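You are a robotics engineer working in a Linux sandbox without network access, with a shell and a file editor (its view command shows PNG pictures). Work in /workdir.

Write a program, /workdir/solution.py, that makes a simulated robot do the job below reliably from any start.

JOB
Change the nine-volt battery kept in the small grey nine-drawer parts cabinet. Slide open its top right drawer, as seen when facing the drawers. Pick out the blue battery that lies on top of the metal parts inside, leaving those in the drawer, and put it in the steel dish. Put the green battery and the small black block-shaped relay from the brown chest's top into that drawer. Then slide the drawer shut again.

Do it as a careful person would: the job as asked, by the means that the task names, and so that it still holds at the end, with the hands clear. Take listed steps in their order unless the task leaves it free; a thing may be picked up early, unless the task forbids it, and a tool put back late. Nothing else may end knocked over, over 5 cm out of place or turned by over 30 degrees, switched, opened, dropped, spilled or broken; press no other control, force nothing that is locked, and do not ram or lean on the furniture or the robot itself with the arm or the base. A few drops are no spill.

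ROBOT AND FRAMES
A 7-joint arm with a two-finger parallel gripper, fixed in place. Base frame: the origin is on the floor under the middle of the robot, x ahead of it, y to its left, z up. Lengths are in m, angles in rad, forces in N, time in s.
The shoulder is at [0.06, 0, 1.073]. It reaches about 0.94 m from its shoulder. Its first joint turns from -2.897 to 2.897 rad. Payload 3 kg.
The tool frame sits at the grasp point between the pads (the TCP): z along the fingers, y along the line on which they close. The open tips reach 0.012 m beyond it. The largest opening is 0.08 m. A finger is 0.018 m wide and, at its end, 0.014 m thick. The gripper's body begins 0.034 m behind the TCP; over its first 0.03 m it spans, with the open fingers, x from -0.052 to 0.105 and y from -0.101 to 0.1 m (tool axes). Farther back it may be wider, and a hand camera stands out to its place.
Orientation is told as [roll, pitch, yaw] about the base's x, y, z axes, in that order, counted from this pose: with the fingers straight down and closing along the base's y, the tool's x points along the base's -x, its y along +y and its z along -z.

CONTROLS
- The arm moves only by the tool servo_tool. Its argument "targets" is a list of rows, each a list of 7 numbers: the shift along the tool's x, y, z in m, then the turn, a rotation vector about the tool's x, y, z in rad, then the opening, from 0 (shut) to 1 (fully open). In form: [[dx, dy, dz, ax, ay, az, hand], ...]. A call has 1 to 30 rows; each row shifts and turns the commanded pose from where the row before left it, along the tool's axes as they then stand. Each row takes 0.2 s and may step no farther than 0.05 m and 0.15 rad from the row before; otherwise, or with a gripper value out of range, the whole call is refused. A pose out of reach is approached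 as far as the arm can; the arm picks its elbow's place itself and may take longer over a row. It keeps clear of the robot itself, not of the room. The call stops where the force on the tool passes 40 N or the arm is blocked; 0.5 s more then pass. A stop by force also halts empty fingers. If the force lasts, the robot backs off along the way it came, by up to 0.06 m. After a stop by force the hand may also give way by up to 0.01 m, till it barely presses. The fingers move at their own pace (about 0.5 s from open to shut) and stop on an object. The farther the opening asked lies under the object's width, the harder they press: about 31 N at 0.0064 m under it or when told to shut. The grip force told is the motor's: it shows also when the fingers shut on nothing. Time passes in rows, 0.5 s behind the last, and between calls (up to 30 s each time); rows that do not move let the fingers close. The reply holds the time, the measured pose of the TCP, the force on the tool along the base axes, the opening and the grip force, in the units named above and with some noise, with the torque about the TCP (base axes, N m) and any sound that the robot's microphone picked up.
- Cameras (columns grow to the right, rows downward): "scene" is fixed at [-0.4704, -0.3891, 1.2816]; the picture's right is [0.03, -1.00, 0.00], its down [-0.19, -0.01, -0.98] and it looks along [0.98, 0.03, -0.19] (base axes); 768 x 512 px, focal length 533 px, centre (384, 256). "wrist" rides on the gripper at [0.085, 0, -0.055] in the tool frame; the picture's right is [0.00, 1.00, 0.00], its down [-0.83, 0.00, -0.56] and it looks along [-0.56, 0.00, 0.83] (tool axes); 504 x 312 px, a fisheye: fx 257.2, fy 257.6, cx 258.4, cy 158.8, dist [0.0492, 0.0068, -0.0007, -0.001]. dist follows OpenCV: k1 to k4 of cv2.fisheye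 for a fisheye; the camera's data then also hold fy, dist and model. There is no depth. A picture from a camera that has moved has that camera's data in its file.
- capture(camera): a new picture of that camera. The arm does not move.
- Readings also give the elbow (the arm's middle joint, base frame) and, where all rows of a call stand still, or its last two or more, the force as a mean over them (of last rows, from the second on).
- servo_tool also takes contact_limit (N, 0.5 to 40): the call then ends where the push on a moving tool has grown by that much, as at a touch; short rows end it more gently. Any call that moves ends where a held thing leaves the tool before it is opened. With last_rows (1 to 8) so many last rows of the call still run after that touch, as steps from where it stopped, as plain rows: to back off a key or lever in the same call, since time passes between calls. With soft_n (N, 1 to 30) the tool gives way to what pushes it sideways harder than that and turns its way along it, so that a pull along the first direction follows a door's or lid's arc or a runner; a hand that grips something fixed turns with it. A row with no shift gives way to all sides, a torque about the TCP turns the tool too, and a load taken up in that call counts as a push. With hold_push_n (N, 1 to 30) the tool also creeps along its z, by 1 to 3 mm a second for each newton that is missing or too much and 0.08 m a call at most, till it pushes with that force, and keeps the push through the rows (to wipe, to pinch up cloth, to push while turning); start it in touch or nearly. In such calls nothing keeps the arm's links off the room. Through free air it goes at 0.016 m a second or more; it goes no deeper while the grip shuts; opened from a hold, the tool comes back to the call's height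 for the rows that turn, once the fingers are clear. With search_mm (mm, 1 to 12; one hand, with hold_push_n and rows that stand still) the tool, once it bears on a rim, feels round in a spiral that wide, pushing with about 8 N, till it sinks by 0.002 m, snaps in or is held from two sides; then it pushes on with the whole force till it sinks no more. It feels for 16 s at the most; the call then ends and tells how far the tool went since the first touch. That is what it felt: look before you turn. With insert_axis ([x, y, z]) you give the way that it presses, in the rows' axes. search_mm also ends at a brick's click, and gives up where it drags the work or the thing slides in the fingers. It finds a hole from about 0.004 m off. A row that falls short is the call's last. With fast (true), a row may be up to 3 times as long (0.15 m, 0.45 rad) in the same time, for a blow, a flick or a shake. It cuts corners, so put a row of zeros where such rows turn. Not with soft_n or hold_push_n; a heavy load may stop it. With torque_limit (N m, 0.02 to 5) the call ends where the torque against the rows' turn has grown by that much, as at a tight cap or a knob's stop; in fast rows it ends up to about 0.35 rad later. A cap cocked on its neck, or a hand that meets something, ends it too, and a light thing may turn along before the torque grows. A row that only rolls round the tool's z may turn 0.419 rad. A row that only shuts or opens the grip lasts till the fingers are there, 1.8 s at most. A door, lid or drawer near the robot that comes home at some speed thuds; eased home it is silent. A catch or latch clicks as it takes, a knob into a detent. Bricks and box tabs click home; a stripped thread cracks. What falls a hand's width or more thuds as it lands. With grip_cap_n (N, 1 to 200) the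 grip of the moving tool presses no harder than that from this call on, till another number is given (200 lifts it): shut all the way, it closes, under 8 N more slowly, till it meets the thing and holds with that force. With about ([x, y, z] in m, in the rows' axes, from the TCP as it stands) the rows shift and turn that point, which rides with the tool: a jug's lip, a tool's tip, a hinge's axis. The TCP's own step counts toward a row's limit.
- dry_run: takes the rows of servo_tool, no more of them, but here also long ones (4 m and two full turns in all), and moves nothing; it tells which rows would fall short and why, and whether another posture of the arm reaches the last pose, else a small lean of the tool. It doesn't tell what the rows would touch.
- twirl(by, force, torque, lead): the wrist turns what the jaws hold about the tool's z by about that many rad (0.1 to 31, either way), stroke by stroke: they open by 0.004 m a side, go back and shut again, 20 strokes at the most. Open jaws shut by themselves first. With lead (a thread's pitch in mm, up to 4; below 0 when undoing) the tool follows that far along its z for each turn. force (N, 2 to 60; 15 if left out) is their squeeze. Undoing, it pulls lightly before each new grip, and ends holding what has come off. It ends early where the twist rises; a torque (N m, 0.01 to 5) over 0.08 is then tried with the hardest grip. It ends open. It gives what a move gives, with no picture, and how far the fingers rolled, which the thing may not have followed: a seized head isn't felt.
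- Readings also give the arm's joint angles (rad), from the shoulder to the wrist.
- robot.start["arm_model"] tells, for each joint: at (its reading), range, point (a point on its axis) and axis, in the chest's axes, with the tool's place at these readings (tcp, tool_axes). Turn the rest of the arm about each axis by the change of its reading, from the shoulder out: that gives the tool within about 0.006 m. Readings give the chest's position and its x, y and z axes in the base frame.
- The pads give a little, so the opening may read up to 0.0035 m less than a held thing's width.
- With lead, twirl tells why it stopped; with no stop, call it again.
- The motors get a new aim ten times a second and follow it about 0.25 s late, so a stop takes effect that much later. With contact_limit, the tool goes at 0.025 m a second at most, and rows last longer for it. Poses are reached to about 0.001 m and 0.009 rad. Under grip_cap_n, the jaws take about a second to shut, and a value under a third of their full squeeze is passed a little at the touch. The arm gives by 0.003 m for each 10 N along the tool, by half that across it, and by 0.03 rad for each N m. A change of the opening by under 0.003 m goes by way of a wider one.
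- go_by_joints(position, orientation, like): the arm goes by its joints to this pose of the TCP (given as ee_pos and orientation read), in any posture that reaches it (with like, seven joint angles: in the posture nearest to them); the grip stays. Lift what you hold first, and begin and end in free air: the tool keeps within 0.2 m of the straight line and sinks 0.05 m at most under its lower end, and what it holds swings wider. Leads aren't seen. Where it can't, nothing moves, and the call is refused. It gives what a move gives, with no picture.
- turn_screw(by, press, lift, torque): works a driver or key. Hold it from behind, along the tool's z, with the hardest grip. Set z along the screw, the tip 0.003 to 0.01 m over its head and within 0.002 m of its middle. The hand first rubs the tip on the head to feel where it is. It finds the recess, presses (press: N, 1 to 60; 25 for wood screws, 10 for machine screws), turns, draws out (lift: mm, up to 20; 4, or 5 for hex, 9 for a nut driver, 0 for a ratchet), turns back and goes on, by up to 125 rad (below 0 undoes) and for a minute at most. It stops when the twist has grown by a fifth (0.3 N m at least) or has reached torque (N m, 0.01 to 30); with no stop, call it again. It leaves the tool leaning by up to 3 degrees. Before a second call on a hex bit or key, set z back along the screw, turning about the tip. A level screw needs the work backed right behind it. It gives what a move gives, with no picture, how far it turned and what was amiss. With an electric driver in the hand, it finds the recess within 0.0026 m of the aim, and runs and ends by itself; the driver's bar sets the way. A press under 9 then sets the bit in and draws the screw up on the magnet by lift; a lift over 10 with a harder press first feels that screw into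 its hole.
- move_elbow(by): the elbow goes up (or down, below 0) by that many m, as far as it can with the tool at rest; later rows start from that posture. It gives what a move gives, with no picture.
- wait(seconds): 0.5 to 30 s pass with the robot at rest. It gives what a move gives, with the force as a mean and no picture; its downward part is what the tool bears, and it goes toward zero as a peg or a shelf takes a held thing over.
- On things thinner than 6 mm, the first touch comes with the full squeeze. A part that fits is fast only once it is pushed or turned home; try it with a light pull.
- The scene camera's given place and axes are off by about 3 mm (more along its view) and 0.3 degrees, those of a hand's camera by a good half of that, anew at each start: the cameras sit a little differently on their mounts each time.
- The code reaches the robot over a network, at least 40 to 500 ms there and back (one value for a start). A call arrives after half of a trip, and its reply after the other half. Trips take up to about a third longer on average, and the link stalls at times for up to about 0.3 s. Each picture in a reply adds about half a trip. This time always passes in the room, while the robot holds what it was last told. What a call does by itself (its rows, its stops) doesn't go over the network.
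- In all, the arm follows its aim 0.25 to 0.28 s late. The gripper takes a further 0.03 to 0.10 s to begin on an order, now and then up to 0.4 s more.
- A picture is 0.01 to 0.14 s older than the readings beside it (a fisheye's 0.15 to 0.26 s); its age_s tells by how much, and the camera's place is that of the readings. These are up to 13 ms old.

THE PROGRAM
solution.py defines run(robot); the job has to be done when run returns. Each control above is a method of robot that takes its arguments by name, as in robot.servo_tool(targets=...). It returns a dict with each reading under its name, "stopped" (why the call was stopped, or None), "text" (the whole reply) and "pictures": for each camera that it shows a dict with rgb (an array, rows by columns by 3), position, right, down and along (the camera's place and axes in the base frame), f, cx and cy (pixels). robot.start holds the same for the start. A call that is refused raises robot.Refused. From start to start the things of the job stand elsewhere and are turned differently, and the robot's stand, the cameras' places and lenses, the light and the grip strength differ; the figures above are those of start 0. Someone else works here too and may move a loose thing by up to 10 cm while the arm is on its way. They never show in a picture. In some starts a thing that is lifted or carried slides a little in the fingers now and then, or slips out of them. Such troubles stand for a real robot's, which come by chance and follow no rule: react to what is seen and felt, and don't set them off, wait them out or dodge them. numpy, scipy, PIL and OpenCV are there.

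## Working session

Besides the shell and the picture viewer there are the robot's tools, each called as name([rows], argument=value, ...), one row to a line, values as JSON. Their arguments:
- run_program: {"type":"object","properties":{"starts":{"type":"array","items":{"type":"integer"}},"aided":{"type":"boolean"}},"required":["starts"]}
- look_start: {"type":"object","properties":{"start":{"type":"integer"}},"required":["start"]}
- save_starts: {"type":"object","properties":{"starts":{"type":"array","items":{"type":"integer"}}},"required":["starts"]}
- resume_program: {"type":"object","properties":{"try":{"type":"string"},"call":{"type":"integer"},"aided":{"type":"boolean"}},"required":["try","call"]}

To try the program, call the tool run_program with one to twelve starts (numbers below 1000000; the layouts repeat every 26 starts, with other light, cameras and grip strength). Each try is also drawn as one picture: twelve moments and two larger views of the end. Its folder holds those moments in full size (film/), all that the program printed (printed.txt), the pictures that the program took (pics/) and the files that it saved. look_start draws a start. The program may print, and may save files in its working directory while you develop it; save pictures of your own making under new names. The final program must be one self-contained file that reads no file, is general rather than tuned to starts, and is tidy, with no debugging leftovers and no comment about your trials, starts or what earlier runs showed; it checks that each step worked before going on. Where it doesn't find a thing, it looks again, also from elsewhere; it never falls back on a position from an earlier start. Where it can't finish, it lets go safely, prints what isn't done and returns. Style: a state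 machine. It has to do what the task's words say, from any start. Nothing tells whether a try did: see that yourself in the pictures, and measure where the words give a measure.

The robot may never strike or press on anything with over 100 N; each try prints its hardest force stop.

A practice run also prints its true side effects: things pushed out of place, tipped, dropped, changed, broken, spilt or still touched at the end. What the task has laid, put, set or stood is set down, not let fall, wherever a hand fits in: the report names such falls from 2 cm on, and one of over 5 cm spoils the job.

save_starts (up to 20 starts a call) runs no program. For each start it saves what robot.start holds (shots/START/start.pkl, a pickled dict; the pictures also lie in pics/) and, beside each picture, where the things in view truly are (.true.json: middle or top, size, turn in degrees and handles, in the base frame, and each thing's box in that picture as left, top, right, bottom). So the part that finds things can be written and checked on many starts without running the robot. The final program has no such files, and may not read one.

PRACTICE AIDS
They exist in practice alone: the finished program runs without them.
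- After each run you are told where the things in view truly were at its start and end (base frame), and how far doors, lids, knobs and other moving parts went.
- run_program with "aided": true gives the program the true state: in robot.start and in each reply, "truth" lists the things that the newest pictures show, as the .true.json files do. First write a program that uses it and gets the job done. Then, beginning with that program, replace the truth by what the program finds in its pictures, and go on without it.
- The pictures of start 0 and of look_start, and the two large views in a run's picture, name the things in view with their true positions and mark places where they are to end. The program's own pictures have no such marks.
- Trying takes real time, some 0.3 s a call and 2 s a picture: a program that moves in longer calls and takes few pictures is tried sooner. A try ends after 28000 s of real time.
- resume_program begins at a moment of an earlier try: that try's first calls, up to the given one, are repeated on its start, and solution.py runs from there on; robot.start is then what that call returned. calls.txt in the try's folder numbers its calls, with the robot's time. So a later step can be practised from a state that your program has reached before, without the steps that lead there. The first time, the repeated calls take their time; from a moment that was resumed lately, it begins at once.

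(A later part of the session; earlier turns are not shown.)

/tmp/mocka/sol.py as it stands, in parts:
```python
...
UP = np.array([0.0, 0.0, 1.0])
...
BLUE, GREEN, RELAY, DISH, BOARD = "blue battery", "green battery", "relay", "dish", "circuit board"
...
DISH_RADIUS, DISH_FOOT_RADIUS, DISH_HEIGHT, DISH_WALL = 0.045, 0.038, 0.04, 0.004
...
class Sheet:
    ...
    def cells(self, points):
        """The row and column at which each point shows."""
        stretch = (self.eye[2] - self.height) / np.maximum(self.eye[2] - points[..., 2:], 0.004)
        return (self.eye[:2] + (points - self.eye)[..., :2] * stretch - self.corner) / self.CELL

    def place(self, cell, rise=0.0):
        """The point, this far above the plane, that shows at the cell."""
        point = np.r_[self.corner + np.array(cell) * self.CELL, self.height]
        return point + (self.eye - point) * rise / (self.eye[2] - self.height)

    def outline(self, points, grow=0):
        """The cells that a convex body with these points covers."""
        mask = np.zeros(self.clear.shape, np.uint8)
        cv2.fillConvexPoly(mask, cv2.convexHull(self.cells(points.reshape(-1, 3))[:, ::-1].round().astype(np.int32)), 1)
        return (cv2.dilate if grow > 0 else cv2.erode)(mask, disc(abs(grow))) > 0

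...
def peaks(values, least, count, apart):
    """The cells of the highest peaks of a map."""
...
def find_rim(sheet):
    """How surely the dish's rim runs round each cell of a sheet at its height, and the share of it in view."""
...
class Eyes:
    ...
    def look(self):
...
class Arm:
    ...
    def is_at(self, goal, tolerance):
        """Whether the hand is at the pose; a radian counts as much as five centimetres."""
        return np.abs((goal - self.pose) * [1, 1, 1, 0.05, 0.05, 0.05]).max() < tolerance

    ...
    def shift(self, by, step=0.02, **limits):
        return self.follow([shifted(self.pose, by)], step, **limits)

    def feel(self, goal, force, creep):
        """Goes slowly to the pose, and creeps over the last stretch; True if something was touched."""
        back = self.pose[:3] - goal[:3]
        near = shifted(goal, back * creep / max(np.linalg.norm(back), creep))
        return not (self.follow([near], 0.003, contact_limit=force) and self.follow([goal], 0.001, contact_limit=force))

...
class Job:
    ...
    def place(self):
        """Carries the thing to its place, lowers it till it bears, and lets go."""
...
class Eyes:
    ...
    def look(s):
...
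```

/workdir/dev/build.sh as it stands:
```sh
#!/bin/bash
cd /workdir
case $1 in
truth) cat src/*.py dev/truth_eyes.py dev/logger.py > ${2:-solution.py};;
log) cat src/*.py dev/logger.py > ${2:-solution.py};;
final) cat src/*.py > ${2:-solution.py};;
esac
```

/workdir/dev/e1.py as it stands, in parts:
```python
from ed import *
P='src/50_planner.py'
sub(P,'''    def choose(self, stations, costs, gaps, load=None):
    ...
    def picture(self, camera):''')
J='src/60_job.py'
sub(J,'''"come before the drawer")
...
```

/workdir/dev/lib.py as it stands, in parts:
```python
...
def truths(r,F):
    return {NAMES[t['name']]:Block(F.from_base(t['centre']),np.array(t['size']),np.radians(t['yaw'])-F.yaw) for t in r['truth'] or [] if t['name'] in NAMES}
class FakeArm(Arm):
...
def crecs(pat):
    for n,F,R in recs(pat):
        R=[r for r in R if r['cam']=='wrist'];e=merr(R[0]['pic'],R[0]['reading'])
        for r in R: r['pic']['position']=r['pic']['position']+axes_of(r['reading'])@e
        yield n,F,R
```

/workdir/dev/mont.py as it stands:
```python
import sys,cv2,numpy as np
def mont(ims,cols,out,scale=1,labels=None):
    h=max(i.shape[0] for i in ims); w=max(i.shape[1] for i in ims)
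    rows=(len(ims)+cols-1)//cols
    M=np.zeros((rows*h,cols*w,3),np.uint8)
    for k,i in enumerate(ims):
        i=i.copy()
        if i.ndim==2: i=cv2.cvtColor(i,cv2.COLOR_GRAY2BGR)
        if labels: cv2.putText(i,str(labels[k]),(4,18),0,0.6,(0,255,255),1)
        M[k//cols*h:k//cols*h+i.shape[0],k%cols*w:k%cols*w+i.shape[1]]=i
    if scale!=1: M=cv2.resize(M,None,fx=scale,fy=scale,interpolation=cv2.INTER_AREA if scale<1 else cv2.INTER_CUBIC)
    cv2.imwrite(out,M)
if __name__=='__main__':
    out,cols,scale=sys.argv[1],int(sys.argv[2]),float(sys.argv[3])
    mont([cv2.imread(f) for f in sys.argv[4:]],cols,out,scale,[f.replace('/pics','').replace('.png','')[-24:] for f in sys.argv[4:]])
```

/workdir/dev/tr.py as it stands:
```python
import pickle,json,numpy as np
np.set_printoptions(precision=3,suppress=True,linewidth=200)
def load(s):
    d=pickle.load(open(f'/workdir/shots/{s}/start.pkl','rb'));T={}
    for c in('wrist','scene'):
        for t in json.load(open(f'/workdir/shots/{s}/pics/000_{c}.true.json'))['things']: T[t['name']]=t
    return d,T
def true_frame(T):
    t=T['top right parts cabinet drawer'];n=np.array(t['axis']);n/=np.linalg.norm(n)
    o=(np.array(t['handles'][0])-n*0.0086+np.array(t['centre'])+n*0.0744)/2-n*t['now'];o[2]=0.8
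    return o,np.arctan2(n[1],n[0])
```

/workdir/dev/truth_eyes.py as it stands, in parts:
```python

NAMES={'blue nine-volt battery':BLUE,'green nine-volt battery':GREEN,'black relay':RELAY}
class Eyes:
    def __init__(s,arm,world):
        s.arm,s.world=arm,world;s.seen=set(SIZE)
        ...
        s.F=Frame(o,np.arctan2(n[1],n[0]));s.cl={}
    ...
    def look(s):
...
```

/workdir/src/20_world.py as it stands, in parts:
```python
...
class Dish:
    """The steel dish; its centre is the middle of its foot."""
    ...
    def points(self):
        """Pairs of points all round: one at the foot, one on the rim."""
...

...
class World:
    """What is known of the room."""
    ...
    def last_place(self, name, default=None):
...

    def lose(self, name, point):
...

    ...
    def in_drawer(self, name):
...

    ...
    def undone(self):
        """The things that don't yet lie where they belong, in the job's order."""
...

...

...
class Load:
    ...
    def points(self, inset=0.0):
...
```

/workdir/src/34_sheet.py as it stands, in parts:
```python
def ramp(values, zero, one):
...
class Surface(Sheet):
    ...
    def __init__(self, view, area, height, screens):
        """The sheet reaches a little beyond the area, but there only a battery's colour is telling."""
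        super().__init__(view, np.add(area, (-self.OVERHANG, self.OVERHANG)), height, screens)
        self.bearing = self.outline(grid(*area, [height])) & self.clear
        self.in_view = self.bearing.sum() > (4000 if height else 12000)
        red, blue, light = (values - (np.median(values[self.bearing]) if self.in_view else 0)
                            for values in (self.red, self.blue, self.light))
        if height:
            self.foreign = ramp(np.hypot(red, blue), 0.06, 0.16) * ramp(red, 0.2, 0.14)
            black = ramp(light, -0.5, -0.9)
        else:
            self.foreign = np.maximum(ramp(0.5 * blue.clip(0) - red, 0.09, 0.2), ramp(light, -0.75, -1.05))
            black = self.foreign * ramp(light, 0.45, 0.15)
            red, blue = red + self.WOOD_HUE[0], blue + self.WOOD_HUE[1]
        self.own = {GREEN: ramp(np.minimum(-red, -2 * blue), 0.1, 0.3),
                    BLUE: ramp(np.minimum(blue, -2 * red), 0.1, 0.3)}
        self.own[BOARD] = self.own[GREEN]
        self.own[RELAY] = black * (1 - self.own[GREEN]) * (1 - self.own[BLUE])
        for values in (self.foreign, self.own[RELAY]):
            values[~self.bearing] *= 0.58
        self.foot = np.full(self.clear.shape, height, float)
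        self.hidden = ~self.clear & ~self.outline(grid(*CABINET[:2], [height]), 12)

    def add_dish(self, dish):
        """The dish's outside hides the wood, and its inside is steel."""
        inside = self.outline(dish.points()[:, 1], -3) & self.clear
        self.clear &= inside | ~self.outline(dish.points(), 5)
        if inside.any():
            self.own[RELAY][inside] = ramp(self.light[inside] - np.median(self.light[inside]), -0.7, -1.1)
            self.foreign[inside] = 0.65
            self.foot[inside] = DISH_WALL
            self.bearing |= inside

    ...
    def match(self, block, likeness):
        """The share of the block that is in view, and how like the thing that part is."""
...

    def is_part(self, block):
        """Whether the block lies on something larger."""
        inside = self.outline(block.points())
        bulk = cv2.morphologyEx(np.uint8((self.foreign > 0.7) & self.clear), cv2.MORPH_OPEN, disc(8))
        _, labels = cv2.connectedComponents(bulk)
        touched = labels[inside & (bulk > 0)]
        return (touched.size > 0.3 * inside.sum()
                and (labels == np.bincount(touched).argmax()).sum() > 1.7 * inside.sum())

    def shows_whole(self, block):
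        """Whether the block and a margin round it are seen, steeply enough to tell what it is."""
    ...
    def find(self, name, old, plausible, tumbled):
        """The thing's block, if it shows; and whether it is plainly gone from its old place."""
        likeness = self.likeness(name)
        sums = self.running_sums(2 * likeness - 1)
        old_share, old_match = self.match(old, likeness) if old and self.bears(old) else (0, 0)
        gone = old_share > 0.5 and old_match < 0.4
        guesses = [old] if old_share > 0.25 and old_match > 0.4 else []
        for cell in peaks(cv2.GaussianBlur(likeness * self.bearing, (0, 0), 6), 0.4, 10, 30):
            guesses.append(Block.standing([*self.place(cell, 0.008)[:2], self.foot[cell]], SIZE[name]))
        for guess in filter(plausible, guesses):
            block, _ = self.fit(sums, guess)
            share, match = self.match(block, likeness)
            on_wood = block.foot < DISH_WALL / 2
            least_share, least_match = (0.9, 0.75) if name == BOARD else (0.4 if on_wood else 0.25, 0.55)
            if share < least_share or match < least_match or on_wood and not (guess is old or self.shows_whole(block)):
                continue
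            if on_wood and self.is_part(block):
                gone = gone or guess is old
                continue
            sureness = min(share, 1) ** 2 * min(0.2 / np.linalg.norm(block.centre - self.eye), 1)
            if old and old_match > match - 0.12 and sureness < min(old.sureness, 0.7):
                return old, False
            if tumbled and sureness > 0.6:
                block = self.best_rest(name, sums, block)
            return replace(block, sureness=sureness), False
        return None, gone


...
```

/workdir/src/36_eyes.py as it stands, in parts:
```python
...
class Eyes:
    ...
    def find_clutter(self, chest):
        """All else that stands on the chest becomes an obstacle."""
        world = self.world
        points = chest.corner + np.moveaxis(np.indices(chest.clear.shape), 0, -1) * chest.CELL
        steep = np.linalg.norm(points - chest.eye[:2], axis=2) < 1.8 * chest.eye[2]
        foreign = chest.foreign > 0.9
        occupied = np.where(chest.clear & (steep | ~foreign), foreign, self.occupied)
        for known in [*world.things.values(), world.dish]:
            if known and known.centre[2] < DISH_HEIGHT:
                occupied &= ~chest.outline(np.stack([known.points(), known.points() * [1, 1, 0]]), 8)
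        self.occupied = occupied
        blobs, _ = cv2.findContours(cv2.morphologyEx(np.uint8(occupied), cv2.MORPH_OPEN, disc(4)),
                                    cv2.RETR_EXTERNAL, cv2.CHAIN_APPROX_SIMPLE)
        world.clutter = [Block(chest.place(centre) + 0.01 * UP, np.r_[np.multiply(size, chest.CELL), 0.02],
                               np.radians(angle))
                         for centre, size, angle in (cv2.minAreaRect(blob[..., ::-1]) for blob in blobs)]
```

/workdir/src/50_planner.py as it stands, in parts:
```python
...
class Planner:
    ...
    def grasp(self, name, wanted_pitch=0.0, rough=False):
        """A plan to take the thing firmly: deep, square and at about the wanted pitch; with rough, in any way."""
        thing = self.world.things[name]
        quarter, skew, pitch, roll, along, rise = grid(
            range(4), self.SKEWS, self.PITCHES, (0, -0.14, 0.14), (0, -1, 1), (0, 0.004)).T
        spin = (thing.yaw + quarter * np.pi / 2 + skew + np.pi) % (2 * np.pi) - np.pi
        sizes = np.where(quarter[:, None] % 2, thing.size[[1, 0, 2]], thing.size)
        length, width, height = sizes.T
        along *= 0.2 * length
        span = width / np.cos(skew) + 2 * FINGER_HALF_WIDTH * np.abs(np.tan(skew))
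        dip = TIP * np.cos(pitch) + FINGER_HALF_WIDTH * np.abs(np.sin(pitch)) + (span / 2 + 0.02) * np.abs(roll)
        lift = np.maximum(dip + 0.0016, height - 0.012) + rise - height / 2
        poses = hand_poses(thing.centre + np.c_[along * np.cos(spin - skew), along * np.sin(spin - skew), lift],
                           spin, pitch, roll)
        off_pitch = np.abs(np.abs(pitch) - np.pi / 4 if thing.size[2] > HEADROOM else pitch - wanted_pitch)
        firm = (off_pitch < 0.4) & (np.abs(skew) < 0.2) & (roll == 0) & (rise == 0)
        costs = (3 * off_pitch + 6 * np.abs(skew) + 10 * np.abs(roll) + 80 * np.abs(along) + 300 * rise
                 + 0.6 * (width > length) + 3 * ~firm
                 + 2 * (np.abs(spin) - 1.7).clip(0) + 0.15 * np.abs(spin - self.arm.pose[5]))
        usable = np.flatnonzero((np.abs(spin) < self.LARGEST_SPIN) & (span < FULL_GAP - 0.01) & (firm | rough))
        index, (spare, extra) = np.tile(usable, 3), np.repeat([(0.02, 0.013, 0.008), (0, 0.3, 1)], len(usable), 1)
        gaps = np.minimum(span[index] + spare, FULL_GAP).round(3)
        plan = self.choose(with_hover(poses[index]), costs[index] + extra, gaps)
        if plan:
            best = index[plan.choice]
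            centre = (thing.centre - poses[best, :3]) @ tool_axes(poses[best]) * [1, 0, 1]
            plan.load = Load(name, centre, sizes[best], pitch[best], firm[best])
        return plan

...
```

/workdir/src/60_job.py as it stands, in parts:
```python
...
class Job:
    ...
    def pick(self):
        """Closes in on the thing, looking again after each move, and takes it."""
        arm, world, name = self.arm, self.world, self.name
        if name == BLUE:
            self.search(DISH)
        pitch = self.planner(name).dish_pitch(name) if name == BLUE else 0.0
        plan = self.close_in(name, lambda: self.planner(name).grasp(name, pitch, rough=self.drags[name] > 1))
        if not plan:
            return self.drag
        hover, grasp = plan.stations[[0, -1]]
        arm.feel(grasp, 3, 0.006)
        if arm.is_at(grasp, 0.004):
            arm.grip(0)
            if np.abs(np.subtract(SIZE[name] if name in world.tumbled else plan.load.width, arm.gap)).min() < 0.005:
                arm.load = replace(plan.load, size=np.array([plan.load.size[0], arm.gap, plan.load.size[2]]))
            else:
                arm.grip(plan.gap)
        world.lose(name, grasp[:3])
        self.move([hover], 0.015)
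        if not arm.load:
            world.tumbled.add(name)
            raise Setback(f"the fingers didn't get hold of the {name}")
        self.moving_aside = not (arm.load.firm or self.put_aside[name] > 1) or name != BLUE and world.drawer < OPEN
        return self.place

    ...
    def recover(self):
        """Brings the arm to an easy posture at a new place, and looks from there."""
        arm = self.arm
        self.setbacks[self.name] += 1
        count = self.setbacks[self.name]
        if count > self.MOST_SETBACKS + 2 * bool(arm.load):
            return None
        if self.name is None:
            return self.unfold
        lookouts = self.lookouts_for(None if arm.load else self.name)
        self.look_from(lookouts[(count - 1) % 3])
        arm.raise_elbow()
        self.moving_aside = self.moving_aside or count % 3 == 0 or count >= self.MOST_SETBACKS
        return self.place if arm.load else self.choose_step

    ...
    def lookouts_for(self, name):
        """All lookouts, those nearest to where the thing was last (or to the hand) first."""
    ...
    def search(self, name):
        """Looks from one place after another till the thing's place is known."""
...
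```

resume_program(try="043_start425", call=44)

```text
start 425: the program ran to its end; ended at 90 s after 0 calls; force stops 1, the hardest at 40 N; side effects: none; picture: runs/045_start425/film.png
truly, at the start (base frame, m): top right parts cabinet drawer middle [0.696, 0.414, 1.032], slid to 0.0 (shut 0.0, open 0.125); blue nine-volt battery middle [0.683, 0.4, 1.067], turned -135.0 degrees; steel dish middle [0.348, 0.601, 0.82], turned -72.0 degrees; green nine-volt battery middle [0.472, 0.36, 0.808], turned -5.0 degrees; black relay middle [0.422, 0.272, 0.808], turned -66.0 degrees
truly, at the end (base frame, m): top right parts cabinet drawer middle [0.609, 0.327, 1.032], slid to 0.1228 (shut 0.0, open 0.125); green nine-volt battery middle [0.473, 0.36, 0.808], turned -10.0 degrees; black relay middle [0.422, 0.272, 0.808], turned -66.0 degrees; bottom middle parts cabinet drawer middle [0.605, 0.506, 0.838], slid to 0.0 (shut 0.0, open 0.125); small green circuit board middle [0.283, 0.509, 0.806], turned -60.0 degrees; middle middle parts cabinet drawer middle [0.605, 0.506, 0.935], slid to 0.0 (shut 0.0, open 0.125); yellow film capacitor middle [0.697, 0.415, 0.819], turned -125.0 degrees; bottom right parts cabinet drawer middle [0.696, 0.414, 0.838], slid to 0.0 (shut 0.0, open 0.125); bottom left parts cabinet drawer middle [0.513, 0.597, 0.838], slid to 0.0 (shut 0.0, open 0.125); finned heat sink middle [0.61, 0.327, 1.021], turned -135.0 degrees; middle right parts cabinet drawer middle [0.696, 0.414, 0.935], slid to 0.0 (shut 0.0, open 0.125); aluminium power unit middle [0.61, 0.327, 1.047], turned -45.0 degrees; top brown chest drawer middle [0.307, 0.533, 0.642], slid to 0.0 (shut 0.0, open 0.343); top middle parts cabinet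 drawer middle [0.605, 0.506, 1.032], slid to 0.0 (shut 0.0, open 0.125); top left parts cabinet drawer middle [0.513, 0.597, 1.032], slid to 0.0 (shut 0.0, open 0.125)
truly, parts that move: top right parts cabinet drawer slides from 0 (shut) to 125 (open) mm: 0 at the start, 0 to 122.8 on the way, 122.8 at the end; top middle parts cabinet drawer slides from 0 (shut) to 125 (open) mm: 0 at the start, 0 to 0 on the way, 0 at the end; top left parts cabinet drawer slides from 0 (shut) to 125 (open) mm: 0 at the start, 0 to 0 on the way, 0 at the end; middle middle parts cabinet drawer slides from 0 (shut) to 125 (open) mm: 0 at the start, 0 to 0 on the way, 0 at the end; middle right parts cabinet drawer slides from 0 (shut) to 125 (open) mm: 0 at the start, 0 to 0 on the way, 0 at the end; middle left parts cabinet drawer slides from 0 (shut) to 125 (open) mm: 0 at the start, 0 to 0 on the way, 0 at the end; bottom right parts cabinet drawer slides from 0 (shut) to 125 (open) mm: 0 at the start, 0 to 0 on the way, 0 at the end; bottom middle parts cabinet drawer slides from 0 (shut) to 125 (open) mm: 0 at the start, 0 to 0 on the way, 0 at the end
['clock: 90.1', 'ee_pos: [0.4667, 0.3609, 0.8125]', 'orientation: [-0.002, 0.0, -0.159]', 'wrist_force: [-0.8, -0.4, -0.6]', 'mean force: [-0.77, -0.5, 3.54]', 'finger_gap: 0.0453', 'gripper_force: 0.0', 'stops so far: 1, the hardest at 40 N', 'stopped in row 1: the force on the tool passed its limit at 40 N (the readings are from after the stop); the commanded pose is now the measured one']
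```

resume_program(try="043_start425", call=95)

```text
start 425: the program ran to its end; ended at 181 s after 0 calls; force stops 2, the hardest at 44 N; side effects: cabinet drawer9 is still touched; picture: runs/046_start425/film.png
truly, at the start (base frame, m): top right parts cabinet drawer middle [0.696, 0.414, 1.032], slid to 0.0 (shut 0.0, open 0.125); blue nine-volt battery middle [0.683, 0.4, 1.067], turned -135.0 degrees; steel dish middle [0.348, 0.601, 0.82], turned -72.0 degrees; green nine-volt battery middle [0.472, 0.36, 0.808], turned -5.0 degrees; black relay middle [0.422, 0.272, 0.808], turned -66.0 degrees
truly, at the end (base frame, m): top right parts cabinet drawer middle [0.608, 0.326, 1.032], slid to 0.1248 (shut 0.0, open 0.125); blue nine-volt battery middle [0.346, 0.602, 0.812], turned -166.0 degrees; steel dish middle [0.348, 0.602, 0.82], turned -72.0 degrees; green nine-volt battery middle [0.486, 0.357, 0.808], turned 135.0 degrees; black relay middle [0.581, 0.296, 1.066], turned -131.0 degrees; aluminium power unit middle [0.608, 0.325, 1.047], turned -45.0 degrees; finned heat sink middle [0.608, 0.325, 1.021], turned -135.0 degrees; top middle parts cabinet drawer middle [0.605, 0.506, 1.032], slid to 0.0 (shut 0.0, open 0.125); middle middle parts cabinet drawer middle [0.605, 0.506, 0.935], slid to 0.0 (shut 0.0, open 0.125); green ring choke middle [0.606, 0.507, 0.915], turned -115.0 degrees; middle right parts cabinet drawer middle [0.696, 0.414, 0.935], slid to 0.0 (shut 0.0, open 0.125); top left parts cabinet drawer middle [0.513, 0.597, 1.032], slid to 0.0 (shut 0.0, open 0.125); blue electrolytic capacitor middle [0.514, 0.598, 1.019], turned -105.0 degrees; middle left parts cabinet drawer middle [0.513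, 0.597, 0.935], slid to 0.0 (shut 0.0, open 0.125); bottom middle parts cabinet drawer middle [0.605, 0.506, 0.838], slid to 0.0 (shut 0.0, open 0.125); bottom right parts cabinet drawer middle [0.696, 0.414, 0.838], slid to 0.0 (shut 0.0, open 0.125)
truly, parts that move: top right parts cabinet drawer slides from 0 (shut) to 125 (open) mm: 0 at the start, 0 to 124.8 on the way, 124.8 at the end; bottom middle parts cabinet drawer slides from 0 (shut) to 125 (open) mm: 0 at the start, 0 to 0 on the way, 0 at the end; middle middle parts cabinet drawer slides from 0 (shut) to 125 (open) mm: 0 at the start, 0 to 0 on the way, 0 at the end; bottom right parts cabinet drawer slides from 0 (shut) to 125 (open) mm: 0 at the start, 0 to 0 on the way, 0 at the end; bottom left parts cabinet drawer slides from 0 (shut) to 125 (open) mm: 0 at the start, 0 to 0 on the way, 0 at the end; middle right parts cabinet drawer slides from 0 (shut) to 125 (open) mm: 0 at the start, 0 to 0 on the way, 0 at the end; top brown chest drawer slides from 0 (shut) to 343 (open) mm: 0 at the start, 0 to 0 on the way, 0 at the end; top middle parts cabinet drawer slides from 0 (shut) to 125 (open) mm: 0 at the start, 0 to 0 on the way, 0 at the end
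['clock: 181.1', 'ee_pos: [0.496, 0.3477, 1.0523]', 'orientation: [-0.084, 0.009, 0.461]', 'wrist_force: [-0.3, 1.1, 2.0]', 'finger_gap: 0.0001', 'gripper_force: 16.7', 'stops so far: 2, the hardest at 44 N']
```

```bash
cd /workdir && dev/build.sh final
```

```text
(no output)
```

```bash
cd /workdir && mkdir -p bak && cp -r src bak/src_043 && (cd dev && python replay.py '0[1-4]*' > /tmp/replay_old.txt 2>&1); python - <<'E'
import re
def sub(f,a,b):
    s=open(f).read();assert s.count(a)==1,(f,a,s.count(a));open(f,'w').write(s.replace(a,b))
f='src/34_sheet.py'
sub(f,'''            self.foreign = ramp(np.hypot(red, blue), 0.06, 0.16) * ramp(red, 0.2, 0.14)
''','''            self.foreign = self.off_hue = ramp(np.hypot(red, blue), 0.06, 0.16) * ramp(red, 0.2, 0.14)
''')
sub(f,'''            self.foreign = np.maximum(ramp(0.5 * blue.clip(0) - red, 0.09, 0.2), ramp(light, -0.75, -1.05))
''','''            self.off_hue = ramp(0.5 * blue.clip(0) - red, 0.09, 0.2)
            no_shadow = cv2.dilate(np.float32(self.off_hue * self.bearing), np.ones((31, 31)))
            self.foreign = np.maximum(self.off_hue, ramp(light, -0.75, -1.05) * no_shadow)
''')
sub(f,'''            values[~self.bearing] *= 0.58
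''','''            values[~self.bearing] *= 0.58
        self.solid = self.foreign * (np.sum(list(self.own.values()), 0) > 0.7)  # what is pale may be mere glare
''')
sub(f,'''            self.foreign[inside] = 0.65
''','''            self.foreign[inside], self.solid[inside] = 0.65, 0
''')
sub(f,'''np.uint8((self.foreign > 0.7) & self.clear)''','''np.uint8((self.solid > 0.7) & self.clear)''')
sub(f,'''            if share < least_share or match < least_match or on_wood and not (guess is old or self.shows_whole(block)):
                continue
''','''            credible = guess is old or self.shows_whole(block) and (share > 0.9 or gone or not old)
            if share < least_share or match < least_match or on_wood and (self.is_shadow(block) or not credible):
                continue
''')
sub(f,'''    def is_part(self, block):
''','''    def is_shadow(self, block):
        """Whether the block's place has the wood's hue all over."""
        return self.match(block, self.off_hue)[1] < 0.12

    def is_part(self, block):
''')
f='src/36_eyes.py'
sub(f,'''        foreign = chest.foreign > 0.9
        occupied = np.where(chest.clear & (steep | ~foreign), foreign, self.occupied)
''','''        solid = chest.solid > 0.9
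        occupied = np.where(chest.clear & (steep | ~solid), solid, self.occupied)
''')
sub('src/50_planner.py','dip + 0.0016','dip + 0.0026')
f='src/60_job.py'
sub(f,'''        if name == BLUE:
            self.search(DISH)
        pitch''','''        for wanted in (DISH, name):
            self.search(wanted)
        if name not in world.undone():
            return self.choose_step
        pitch''')
sub(f,'''        arm.feel(grasp, 3, 0.006)
        if arm.is_at(grasp, 0.004):
''','''        if arm.feel(grasp, 3, 0.006):
            arm.shift(0.0015 * UP)
        if arm.is_at(grasp, 0.004):
''')
sub(f,'''        """Brings the arm to an easy posture at a new place, and looks from there."""
        arm = self.arm
''','''        """Takes an easy posture at a new place and looks from there; a stubborn thing is sought anew."""
        arm, world = self.arm, self.world
''')
sub(f,'''            return self.unfold
        lookouts = self.lookouts_for(None''','''            return self.unfold
        if count > 2 and self.name in world.things and not world.in_drawer(self.name):
            world.lose(self.name, world.last_place(self.name))
        lookouts = self.lookouts_for(None''')
E
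cd dev && python repics.py | cut -c1-200; python replay.py '0[1-4]*' > /tmp/replay_new.txt 2>&1; for f in old new; do cut -d' ' -f1 /tmp/replay_$f.txt | sort | uniq -c | grep -E 'OFF|FALSE|GONE|MISS|CLUT' | tr '\n' ' '; echo; done; diff /tmp/replay_old.txt /tmp/replay_new.txt | grep '^[<>]' | cut -c1-130 | head -90
```

```text
007 [ 0.22 -0.04  0.17] GREEN[ 0.136 -0.261] RELAY[ 0.234 -0.   ] ['[ 0.16 -0.34][74. 54.]']
009 [ 0.22 -0.22  0.17] GREEN[ 0.135 -0.259] RELAY[ 0.234 -0.   ] CIRCU[ 0.154 -0.359] []
012 [ 0.22 -0.4   0.17] GREEN[ 0.135 -0.259] relay[ 0.234 -0.   ] CIRCU[ 0.153 -0.36 ] []
028 [0.09 0.   0.34] GREEN[ 0.135 -0.259] relay[ 0.234 -0.   ] circu[ 0.153 -0.36 ] BLUE [0.063 0.008] []
031 [0.08 0.01 0.33] green[ 0.135 -0.259] relay[ 0.234 -0.   ] circu[ 0.153 -0.36 ] BLUE [0.068 0.008] []
040 [ 0.11 -0.08  0.08] green[ 0.135 -0.259] RELAY[ 0.229 -0.008] circu[ 0.153 -0.36 ] []
048 [ 0.11 -0.08  0.09] green[ 0.135 -0.259] RELAY[ 0.231 -0.009] circu[ 0.153 -0.36 ] BLUE [ 0.091 -0.053] []
050 [ 0.14 -0.26  0.08] GREEN[ 0.136 -0.262] relay[ 0.231 -0.009] circu[ 0.153 -0.36 ] blue [ 0.091 -0.053] []
061 [ 0.04 -0.01  0.33] relay[ 0.231 -0.009] circu[ 0.153 -0.36 ] blue [ 0.091 -0.053] []
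069 [ 0.04 -0.01  0.33] relay[ 0.231 -0.009] circu[ 0.153 -0.36 ] blue [ 0.091 -0.053] GREEN[ 0.037 -0.007] []
071 [0.09 0.   0.34] relay[ 0.231 -0.009] circu[ 0.153 -0.36 ] BLUE [ 0.091 -0.053] GREEN[ 0.037 -0.007] []
074 [ 0.1  -0.18  0.17] relay[ 0.231 -0.009] CIRCU[ 0.153 -0.36 ] BLUE [ 0.091 -0.05 ] green[ 0.037 -0.007] []
085 [ 0.22 -0.04  0.17] RELAY[ 0.234 -0.   ] circu[ 0.153 -0.36 ] BLUE [ 0.091 -0.05 ] green[ 0.037 -0.007] []
100 [0.09 0.   0.33] relay[ 0.234 -0.   ] circu[ 0.153 -0.36 ] BLUE [ 0.091 -0.05 ] GREEN[ 0.039 -0.007] []
104 [ 0.1  -0.18  0.17] relay[ 0.234 -0.   ] CIRCU[ 0.153 -0.36 ] BLUE [ 0.091 -0.05 ] green[ 0.039 -0.007] []
113 [ 0.22 -0.22  0.17] RELAY[ 0.234 -0.   ] CIRCU[ 0.153 -0.36 ] BLUE [ 0.091 -0.05 ] green[ 0.039 -0.007] []
     95 CLUT       1 FALSE       3 GONE       1 MISS      41 OFF 
     82 CLUT       1 FALSE       3 GONE       1 MISS      45 OFF 
< CLUT 10_36 2 [ 0.15 -0.35][75. 54.]
> CLUT 10_36 2 [ 0.15 -0.35][75. 53.]
< CLUT 10_36 10 [ 0.15 -0.19][29. 52.]
< CLUT 10_36 11 [ 0.15 -0.19][32. 59.]
< OFF 10_38 2 relay [ -55. -307.] y82 h0 d0.34 e37 z0.000
> CLUT 10_36 11 [ 0.17 -0.19][11.  8.] [ 0.15 -0.2 ][11.  8.] [ 0.13 -0.2 ][9. 8.]
< CLUT 10_38 2 [ 0.14 -0.38][11. 19.] [ 0.16 -0.06][35. 56.] [ 0.03 -0.09][43. 12.]
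> OFF 10_38 2 relay [ -55. -307.] y82 h0 d0.34 e37 z0.000
> CLUT 10_38 2 [ 0.15 -0.05][33. 34.] [ 0.14 -0.38][11. 19.] [ 0.03 -0.09][43. 12.]
< CLUT 10_38 3 [ 0.04 -0.36][14. 33.] [ 0.03 -0.08][38. 24.] [ 0.   -0.45][33. 23.]
> CLUT 10_38 3 [ 0.03 -0.08][38. 24.] [ 0.   -0.45][33. 23.]
< CLUT 10_40 2 [ 0.15 -0.35][83. 55.]
> CLUT 10_40 2 [ 0.15 -0.35][81. 55.]
< CLUT 10_41 2 [ 0.13 -0.38][13. 26.] [ 0.14 -0.27][73. 33.]
> CLUT 10_41 2 [ 0.15 -0.25][21. 29.] [ 0.14 -0.38][23. 13.] [ 0.13 -0.29][37. 33.]
< CLUT 10_42 2 [0.18 0.07][57. 25.] [ 0.13 -0.39][17. 32.]
> CLUT 10_42 2 [0.21 0.07][8. 8.] [0.17 0.07][16. 23.] [ 0.13 -0.39][28. 15.]
< CLUT 10_8 2 [ 0.12 -0.4 ][14. 22.]
> CLUT 10_8 2 [ 0.12 -0.4 ][14. 12.]
< CLUT 11_33 2 [ 0.15 -0.35][82. 54.]
> CLUT 11_33 2 [ 0.15 -0.35][81. 54.]
< CLUT 11_38 2 [ 0.15 -0.35][77. 56.]
< CLUT 11_38 3 [ 0.04 -0.36][14. 33.] [ 0.02 -0.42][20.  9.] [ 0.01 -0.45][32. 26.]
> CLUT 11_38 2 [ 0.15 -0.35][77. 55.]
> CLUT 11_38 3 [ 0.02 -0.42][20.  9.] [ 0.01 -0.45][32. 26.]
< CLUT 11_42 2 [0.18 0.07][56. 25.] [ 0.13 -0.39][16. 34.]
> CLUT 11_42 2 [0.17 0.07][21. 24.] [ 0.13 -0.38][13. 34.]
< CLUT 11_45 2 [ 0.15 -0.35][80. 54.]
> CLUT 11_45 2 [ 0.15 -0.35][80. 53.] [ 0.13 -0.36][11.  9.]
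< CLUT 11_47 2 [ 0.15 -0.34][78. 55.] [ 0.05 -0.26][91. 53.]
< CLUT 11_49 2 [ 0.15 -0.35][77. 55.]
< CLUT 11_49 3 [ 0.05 -0.35][10.  8.] [ 0.02 -0.44][65. 26.]
> OFF 11_47 2 relay [ -97. -287.] y-75 h0 d0.27 e49 z0.000
> CLUT 11_47 2 [ 0.15 -0.34][78. 55.] [0.13 0.03][14. 37.] [ 0.07 -0.24][36. 22.]
> OFF 11_47 6 relay [ 1. -0.] y20 h0 d0.23 e26 z0.000
> OFF 11_49 2 relay [-257. -115.] y-63 h0 d0.28 e46 z0.000
> CLUT 11_49 2 [ 0.15 -0.35][77. 55.] [ 0.13 -0.13][40. 16.]
> OFF 11_49 3 relay [-254. -118.] y5 h0 d0.28 e46 z0.000
> CLUT 11_49 3 [ 0.13 -0.12][29. 26.] [ 0.02 -0.45][35. 25.]
< CLUT 12_53 2 [ 0.15 -0.35][88. 54.]
> CLUT 12_53 2 [ 0.15 -0.35][83. 54.] [ 0.12 -0.38][10.  9.]
< CLUT 12_54 2 [ 0.21 -0.03][34. 53.] [ 0.14 -0.38][14. 32.]
> CLUT 12_54 2 [ 0.21 -0.02][22. 33.] [ 0.2  -0.04][10.  9.] [ 0.14 -0.38][14. 30.]
< CLUT 12_55 2 [ 0.24 -0.14][56. 30.] [ 0.14 -0.38][11. 17.]
> CLUT 12_55 2 [ 0.25 -0.15][ 9. 11.] [ 0.25 -0.16][9. 9.] [ 0.23 -0.15][35. 18.]
< CLUT 12_58 3 [ 0.15 -0.36][107.  56.]
> CLUT 12_58 3 [ 0.15 -0.36][106.  56.]
< CLUT 12_58 4 [ 0.15 -0.36][107.  56.]
< CLUT 12_58 5 [ 0.15 -0.36][107.  56.]
< CLUT 12_58 6 [ 0.15 -0.36][107.  56.]
< CLUT 12_58 7 [ 0.15 -0.36][107.  56.]
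< CLUT 12_58 8 [ 0.15 -0.36][107.  56.]
> CLUT 12_58 4 [ 0.15 -0.36][106.  56.]
> CLUT 12_58 5 [ 0.15 -0.36][106.  56.]
> CLUT 12_58 6 [ 0.15 -0.36][106.  56.]
> CLUT 12_58 7 [ 0.15 -0.36][106.  56.]
> CLUT 12_58 8 [ 0.15 -0.36][106.  56.]
< CLUT 12_59 2 [ 0.15 -0.35][84. 55.]
> CLUT 12_59 2 [ 0.17 -0.31][8. 8.] [ 0.15 -0.31][11.  8.] [ 0.16 -0.35][78. 56.]
< CLUT 12_60 2 [ 0.15 -0.36][107.  54.]
> CLUT 12_60 2 [ 0.15 -0.35][84. 54.] [ 0.12 -0.4 ][21. 12.]
< CLUT 12_61 7 [ 0.2  -0.26][ 8. 12.]
< CLUT 12_61 8 [ 0.2  -0.26][ 8. 12.] [-0.06 -0.34][9. 8.]
< CLUT 12_61 9 [ 0.26 -0.05][67. 16.] [ 0.2  -0.26][ 8. 12.] [-0.06 -0.34][9. 8.]
> CLUT 12_61 8 [-0.06 -0.34][9. 8.]
> CLUT 12_61 9 [-0.06 -0.34][9. 8.]
< CLUT 12_61 11 [ 0.27 -0.09][29. 12.] [-0.06 -0.34][9. 8.]
< CLUT 12_61 12 [ 0.27 -0.09][29. 12.] [-0.06 -0.34][9. 8.]
> CLUT 12_61 11 [-0.06 -0.34][9. 8.]
> CLUT 12_61 12 [-0.06 -0.34][9. 8.]
< CLUT 12_61 13 [ 0.27 -0.09][29. 12.] [-0.06 -0.34][9. 8.]
> CLUT 12_61 13 [-0.06 -0.34][9. 8.]
< CLUT 12_62 2 [ 0.15 -0.35][75. 55.]
> CLUT 12_62 2 [ 0.15 -0.35][75. 52.] [ 0.13 -0.36][12.  9.]
< CLUT 18_123 2 [ 0.15 -0.35][72. 54.]
< CLUT 18_123 5 [ 0.02 -0.15][9. 8.]
< CLUT 18_123 6 [ 0.02 -0.15][9. 8.]
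< CLUT 18_123 7 [ 0.02 -0.15][9. 8.]
> CLUT 18_123 2 [ 0.15 -0.35][72. 52.] [ 0.13 -0.36][12.  9.]
< CLUT 18_147 2 [ 0.15 -0.33][51. 42.]
> CLUT 18_147 2 [ 0.16 -0.31][ 9. 15.] [ 0.14 -0.33][43. 24.]
< CLUT 18_344 2 [ 0.14 -0.38][20. 11.] [0.09 0.06][30. 53.]
> CLUT 18_344 2 [ 0.14 -0.38][19. 10.] [0.1  0.07][34. 27.] [0.08 0.07][8. 8.]
< CLUT 29_86 2 [ 0.15 -0.32][27. 25.]
> CLUT 29_86 2 [ 0.14 -0.32][27. 14.]
< CLUT 31_54 2 [ 0.21 -0.03][34. 53.] [ 0.14 -0.38][15. 29.]
> CLUT 31_54 2 [ 0.2  -0.04][10.  9.] [ 0.21 -0.02][34. 32.] [ 0.14 -0.38][15. 29.]
< CLUT 31_86 2 [ 0.15 -0.32][27. 22.]
> CLUT 31_86 2 [ 0.14 -0.32][26. 15.]
< CLUT 44_423 9 [ 0.26 -0.27][8. 8.] [ 0.26 -0.29][14. 10.] [ 0.25 -0.26][ 8. 12.]
```

```bash
cd /workdir && python - <<'E'
def sub(f,a,b):
    s=open(f).read();assert s.count(a)==1,(f,a,s.count(a));open(f,'w').write(s.replace(a,b))
f='src/34_sheet.py'
sub(f,'''    def is_part(self, block):
        """Whether the block lies on something larger."""
''','''    def is_part(self, block, matter):
        """Whether the block lies on something larger in a map."""
''')
sub(f,'''np.uint8((self.solid > 0.7) & self.clear)''','''np.uint8((matter > 0.7) & self.clear)''')
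sub(f,'''self.is_part(block):''','''self.is_part(block, self.solid if guess is old else self.foreign):''')
E
cd dev && (python mock.py 0 26 z > /tmp/mock.txt 2>&1 &) ; python repics.py | cut -c1-200 | sed -n '6,8p'; python replay.py '0[1-4]*' > /tmp/replay_new.txt 2>&1; for f in old new; do cut -d' ' -f1 /tmp/replay_$f.txt | sort | uniq -c | grep -E 'OFF|FALSE|GONE|MISS|CLUT' | tr '\n' ' '; echo; done; diff <(grep -v CLUT /tmp/replay_old.txt|sort) <(grep -v CLUT /tmp/replay_new.txt|sort) | grep '^[<>]' | cut -c1-130 | head -40; grep -E '^(OFF|GONE|FALSE|MISS) (1[2-9]|[2-4].)_' /tmp/replay_new.txt | head -40
```

```text
040 [ 0.11 -0.08  0.08] green[ 0.135 -0.259] RELAY[ 0.229 -0.008] circu[ 0.153 -0.36 ] []
048 [ 0.11 -0.08  0.09] green[ 0.135 -0.259] RELAY[ 0.231 -0.009] circu[ 0.153 -0.36 ] BLUE [ 0.091 -0.053] []
050 [ 0.14 -0.26  0.08] GREEN[ 0.136 -0.262] relay[ 0.231 -0.009] circu[ 0.153 -0.36 ] blue [ 0.091 -0.053] []
     95 CLUT       1 FALSE       3 GONE       1 MISS      41 OFF 
     82 CLUT       1 FALSE       3 GONE       1 MISS      42 OFF 
< 835 looks 0.18573474798373835
> 835 looks 0.20714378699571073
> OFF 11_47 6 relay [ 1. -0.] y20 h0 d0.23 e26 z0.000
OFF 12_53 4 relay [  5. -10.] y81 h0 d0.49 e25 z0.000
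OFF 12_54 2 green [ 229. -196.] y50 h0 d0.23 e64 z-0.000
OFF 12_54 4 relay [-1.  8.] y-69 h0 d0.52 e23 z0.000
OFF 12_55 2 green [-207.    2.] y-71 h0 d0.23 e60 z-0.000
OFF 12_56 15 relay [ 3. -2.] y65 h0 d0.15 e35 z0.258
MISS 12_58 ['dish', 'circuit board']
OFF 12_59 13 relay [-6. -4.] y0 h0 d0.13 e71 z0.000
OFF 12_59 16 relay [ 2. -3.] y-35 h0 d0.14 e36 z0.258
OFF 12_60 7 relay [-0. -1.] y-24 h0 d0.24 e20 z0.000
GONE 12_61 13 green battery
OFF 12_61 24 green [-4. -4.] y-20 h0 d0.18 e42 z0.258
OFF 12_62 12 green [-4. -4.] y-20 h0 d0.18 e42 z0.258
OFF 12_62 15 green [-4. -4.] y-20 h0 d0.18 e40 z0.258
OFF 12_62 16 green [-4. -4.] y-20 h0 d0.18 e42 z0.258
GONE 12_63 5 dish
OFF 18_123 16 green [-3. -3.] y-20 h0 d0.18 e42 z0.258
OFF 18_123 23 green [-3. -3.] y-20 h0 d0.18 e40 z0.258
OFF 18_344 2 green [-358. -192.] y-73 h0 d0.31 e41 z-0.000
OFF 18_344 16 relay [-0. -5.] y-62 h0 d0.21 e36 z0.000
GONE 29_86 10 relay
OFF 31_54 2 green [ 229. -197.] y56 h0 d0.23 e64 z-0.000
OFF 31_54 4 relay [1. 6.] y68 h0 d0.52 e23 z0.000
OFF 31_86 8 relay [-0. -1.] y-20 h0 d0.26 e20 z0.000
OFF 31_86 13 blue  [-10.   0.] y0 h0 d0.35 e68 z0.258
OFF 44_425 12 green [-3. -5.] y-20 h0 d0.15 e52 z0.258
OFF 44_425 13 green [-4. -4.] y-22 h0 d0.19 e41 z0.258
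OFF 44_425 16 green [-4. -4.] y-22 h0 d0.18 e40 z0.258
OFF 44_425 17 green [-4. -5.] y-22 h0 d0.19 e41 z0.258
```

```bash
cd /workdir/dev && tail -28 /tmp/mock.txt | cut -c1-100 | awk '{print}' | head -30; cat > dishtest.py <<'E'
from lib import *
rows=[]
class P(Eyes):
    def find_dish(s,sheet,chest):
        roundness,shares=find_rim(sheet);out=(0,0,0)
        cell=tuple(sheet.cells(s.true*[1,1,0]+DISH_HEIGHT*UP).astype(int))
        for c in peaks(roundness,.3,4,25):
            d=Dish(sheet.place(c)*[1,1,0]);inside=chest.outline(d.points()[:,1])&chest.bearing
            st=(chest.foreign-chest.own[GREEN])[inside].mean() if inside.sum()>2000 else 0
            if np.linalg.norm((d.centre-s.true)[:2])<.012: out=(roundness[c],st,shares[c]);break
        s.out.append(out)
for n,F,R in crecs('0[1-4]*'):
    if n<'012' or not R[0]['truth']: continue
    T={}
    for r in R[:5]: T.update(truths(r,F))
    e=P(None,World());e.out=[];e.true=T[DISH].centre;e.find_things=lambda *a:0
    for r in R[2:5]: e.arm=FakeArm(r,F);e.picture=lambda:r['pic'];e.look()
    o=np.array(e.out);print(n[1:3],n[9:],e.true[:2].round(2),'best %.2f'%(o[:,0]+.2*(o[:,1]>.65)).max(),o.round(2).tolist())
E
python dishtest.py | sort -t't' -k2 | head -12
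```

```text
0 Done.  t147 cpu4 sl0.33 el1.27 gre(l0 s-26 w26) tab35/-55 blu(l0 s0 w26) X8,-6 >(l0 s-15 z7) gre(l
1 Done.  t140 cpu5 sl0.65 el1.21 bla(l0 s20 w14) tab-35/55 blu(l0 s-0 w26) X8,-6 >(l0 s0 z7) gre(l0 
2 Done.  t144 cpu4 sl0.54 el1.27 bla(l20 s31 w14) tab40/-50 blu(l0 s-0 w26) X8,-6 >(l0 s-0 z7) gre(l
3 Done.  t144 cpu6 sl0.42 el1.28 bla(l0 s53 w14) tab35/-55 blu(l0 s0 w26) X8,-6 >(l10 s0 z7) gre(l0 
4 Done.  t117 cpu4 sl0.44 el1.31 tab35/-55 blu(l0 s-0 w26) X8,-6 >(l0 s-0 z7) gre(l0 s4 w48) X7,-7 b
5 Done.  t147 cpu4 sl0.36 el1.19 gre(l20 s-15 w48) tab-40/50 blu(l0 s-0 w26) X7,-6 >(l0 s-15 z7) gre
6 Done.  t167 cpu10 sl0.55 el1.27 gre(l0 s-20 w48) bla(l0 s2 w14) tab50/-40 blu(l0 s0 w26) X8,-6 >(l
7 Done.  t126 cpu6 sl0.48 el1.29 tab25/-65 blu(l20 s-0 w26) X10,-6 >(l30 s-0 z11) gre(l0 s-77 w26) X
8 Done.  t165 cpu5 sl0.16 el1.25 gre(l20 s39 w26) bla(l10 s-19 w28) tab-40/50 blu(l0 s-0 w26) X7,-6 
9 Done.  t121 cpu4 sl0.32 el1.27 tab40/-50 blu(l0 s0 w26) X8,-6 >(l10 s0 z7) gre(l10 s-50 w26) X8,-7
10 Done.  t117 cpu5 sl0.49 el1.24 tab-40/50 blu(l10 s0 w26) X9,-6 >(l10 s0 z7) gre(l0 s-47 w26) X10,
11 Done.  t160 cpu4 sl0.49 el1.28 gre(l0 s-8 w48) bla(l0 s-23 w14) tab-40/50 blu(l0 s0 w26) X8,-6 >(
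12 Done.  t142 cpu5 sl0.51 el1.11 bla(l20 s9 w14) tab50/-40 blu(l0 s0 w26) X8,-6 >(l0 s-30 z7) gre(l
13 Done.  t122 cpu7 sl0.55 el1.29 tab50/-40 blu(l0 s0 w26) X8,-6 >(l29 s-30 z13) gre(l0 s56 w26) X6,
14 Done.  t118 cpu4 sl0.48 el1.30 tab55/-35 blu(l0 s0 w26) X8,-6 >(l0 s0 z7) gre(l0 s-9 w26) X5,-7 b
15 Done.  t122 cpu5 sl0.40 el1.29 tab50/-40 blu(l10 s-0 w26) X10,-6 >(l20 s0 z7) gre(l0 s56 w26) X6,
16 Done.  t143 cpu4 sl0.57 el1.29 bla(l0 s-39 w14) tab40/-50 blu(l0 s0 w26) X8,-6 >(l0 s0 z7) gre(l0
17 Done.  t145 cpu4 sl0.12 el1.32 gre(l20 s34 w48) tab-35/55 blu(l0 s-0 w26) X7,-6 >(l0 s-0 z7) gre(
18 Done.  t117 cpu5 sl0.53 el1.28 tab40/-50 blu(l10 s0 w26) X9,-6 >(l10 s0 z7) gre(l0 s25 w26) X9,-7
19 Done.  t142 cpu5 sl0.74 el1.20 gre(l0 s20 w48) tab-40/50 blu(l0 s0 w26) X8,-6 >(l0 s0 z7) gre(l0 
20 Done.  t117 cpu4 sl0.59 el1.28 tab45/-45 blu(l0 s0 w26) X8,-6 >(l0 s0 z7) gre(l10 s-43 w48) X10,-
21 Done.  t141 cpu6 sl0.58 el1.25 gre(l10 s4 w26) tab45/-45 blu(l20 s0 w26) X10,-6 >(l20 s0 z7) gre(
22 Done.  t140 cpu4 sl0.56 el1.28 bla(l0 s-30 w28) tab50/-40 blu(l0 s0 w26) X8,-6 >(l0 s0 z7) gre(l0
23 Done.  t119 cpu4 sl0.70 el1.17 tab45/-45 blu(l0 s0 w26) X9,-6 >(l0 s-30 z7) gre(l20 s13 w48) X8,-
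24 Done.  t143 cpu4 sl0.38 el1.29 bla(l0 s18 w14) tab35/-55 blu(l0 s-0 w26) X8,-6 >(l0 s0 z7) gre(l1
25 Done.  t120 cpu7 sl0.62 el1.24 tab-40/50 blu(l0 s0 w26) X8,-6 >(l29 s-30 z13) gre(l0 s62 w26) X6,
12 58 [0.22 0.  ] best 0.00 [[0, 0, 0], [0, 0, 0], [0, 0, 0]]
12 62 [ 0.07 -0.23] best 0.83 [[0.550000011920929, 1.0, 0.6100000143051147], [0.5299999713897705, 0.9900000095367432, 1.0], [0.6299999952316284, 0.949999988079071, 0.6000000238418579]]
18 200 [ 0.07 -0.19] best 0.85 [[0.6499999761581421, 0.9900000095367432, 0.550000011920929], [0.5600000023841858, 0.9900000095367432, 1.0], [0.47999998927116394, 0.9800000190734863, 0.7200000286102295]]
12 55 [ 0.07 -0.17] best 0.87 [[0.6700000166893005, 0.9900000095367432, 0.6899999976158142], [0.6499999761581421, 0.9900000095367432, 1.0], [0.5, 0.9800000190734863, 0.9900000095367432]]
18 123 [ 0.09 -0.23] best 0.90 [[0.6100000143051147, 1.0, 0.8100000023841858], [0.699999988079071, 0.9900000095367432, 1.0], [0.6899999976158142, 0.9900000095367432, 0.7799999713897705]]
44 425 [ 0.04 -0.38] best 0.93 [[0.550000011920929, 1.0, 0.8899999856948853], [0.44999998807907104, 0.9800000190734863, 0.4099999964237213], [0.7300000190734863, 0.9900000095367432, 1.0]]
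12 61 [ 0.04 -0.38] best 0.95 [[0.51, 1.0, 0.9], [0.45, 0.0, 0.38], [0.75, 1.0, 1.0]]
12 60 [ 0.02 -0.39] best 0.98 [[0.51, 1.0, 1.0], [0.0, 0.0, 0.0], [0.78, 1.0, 1.0]]
12 59 [ 0.09 -0.06] best 1.01 [[0.8100000023841858, 0.9900000095367432, 1.0], [0.6700000166893005, 0.9900000095367432, 0.7300000190734863], [0.5299999713897705, 0.9800000190734863, 0.6800000071525574]]
12 53 [ 0.23 -0.17] best 1.02 [[0.8199999928474426, 0.9900000095367432, 1.0], [0.8199999928474426, 0.9900000095367432, 1.0], [0.8199999928474426, 1.0, 0.6499999761581421]]
29 86 [ 0.02 -0.39] best 1.03 [[0.54, 1.0, 0.51], [0.0, 0.0, 0.0], [0.83, 0.99, 1.0]]
31 84 [0.22 0.  ] best 1.03 [[0.83, 1.0, 1.0], [0.8, 0.99, 0.78], [0.0, 0.0, 0.0]]
```

```bash
cd /workdir && dev/build.sh final && md5sum solution.py && awk 'length>120' solution.py | wc -l && python -m pyflakes solution.py 2>&1 | head
```

```text
8935ba490f69dc2f91556982a46f6c7e  solution.py
0
python3.13: No module named pyflakes
```

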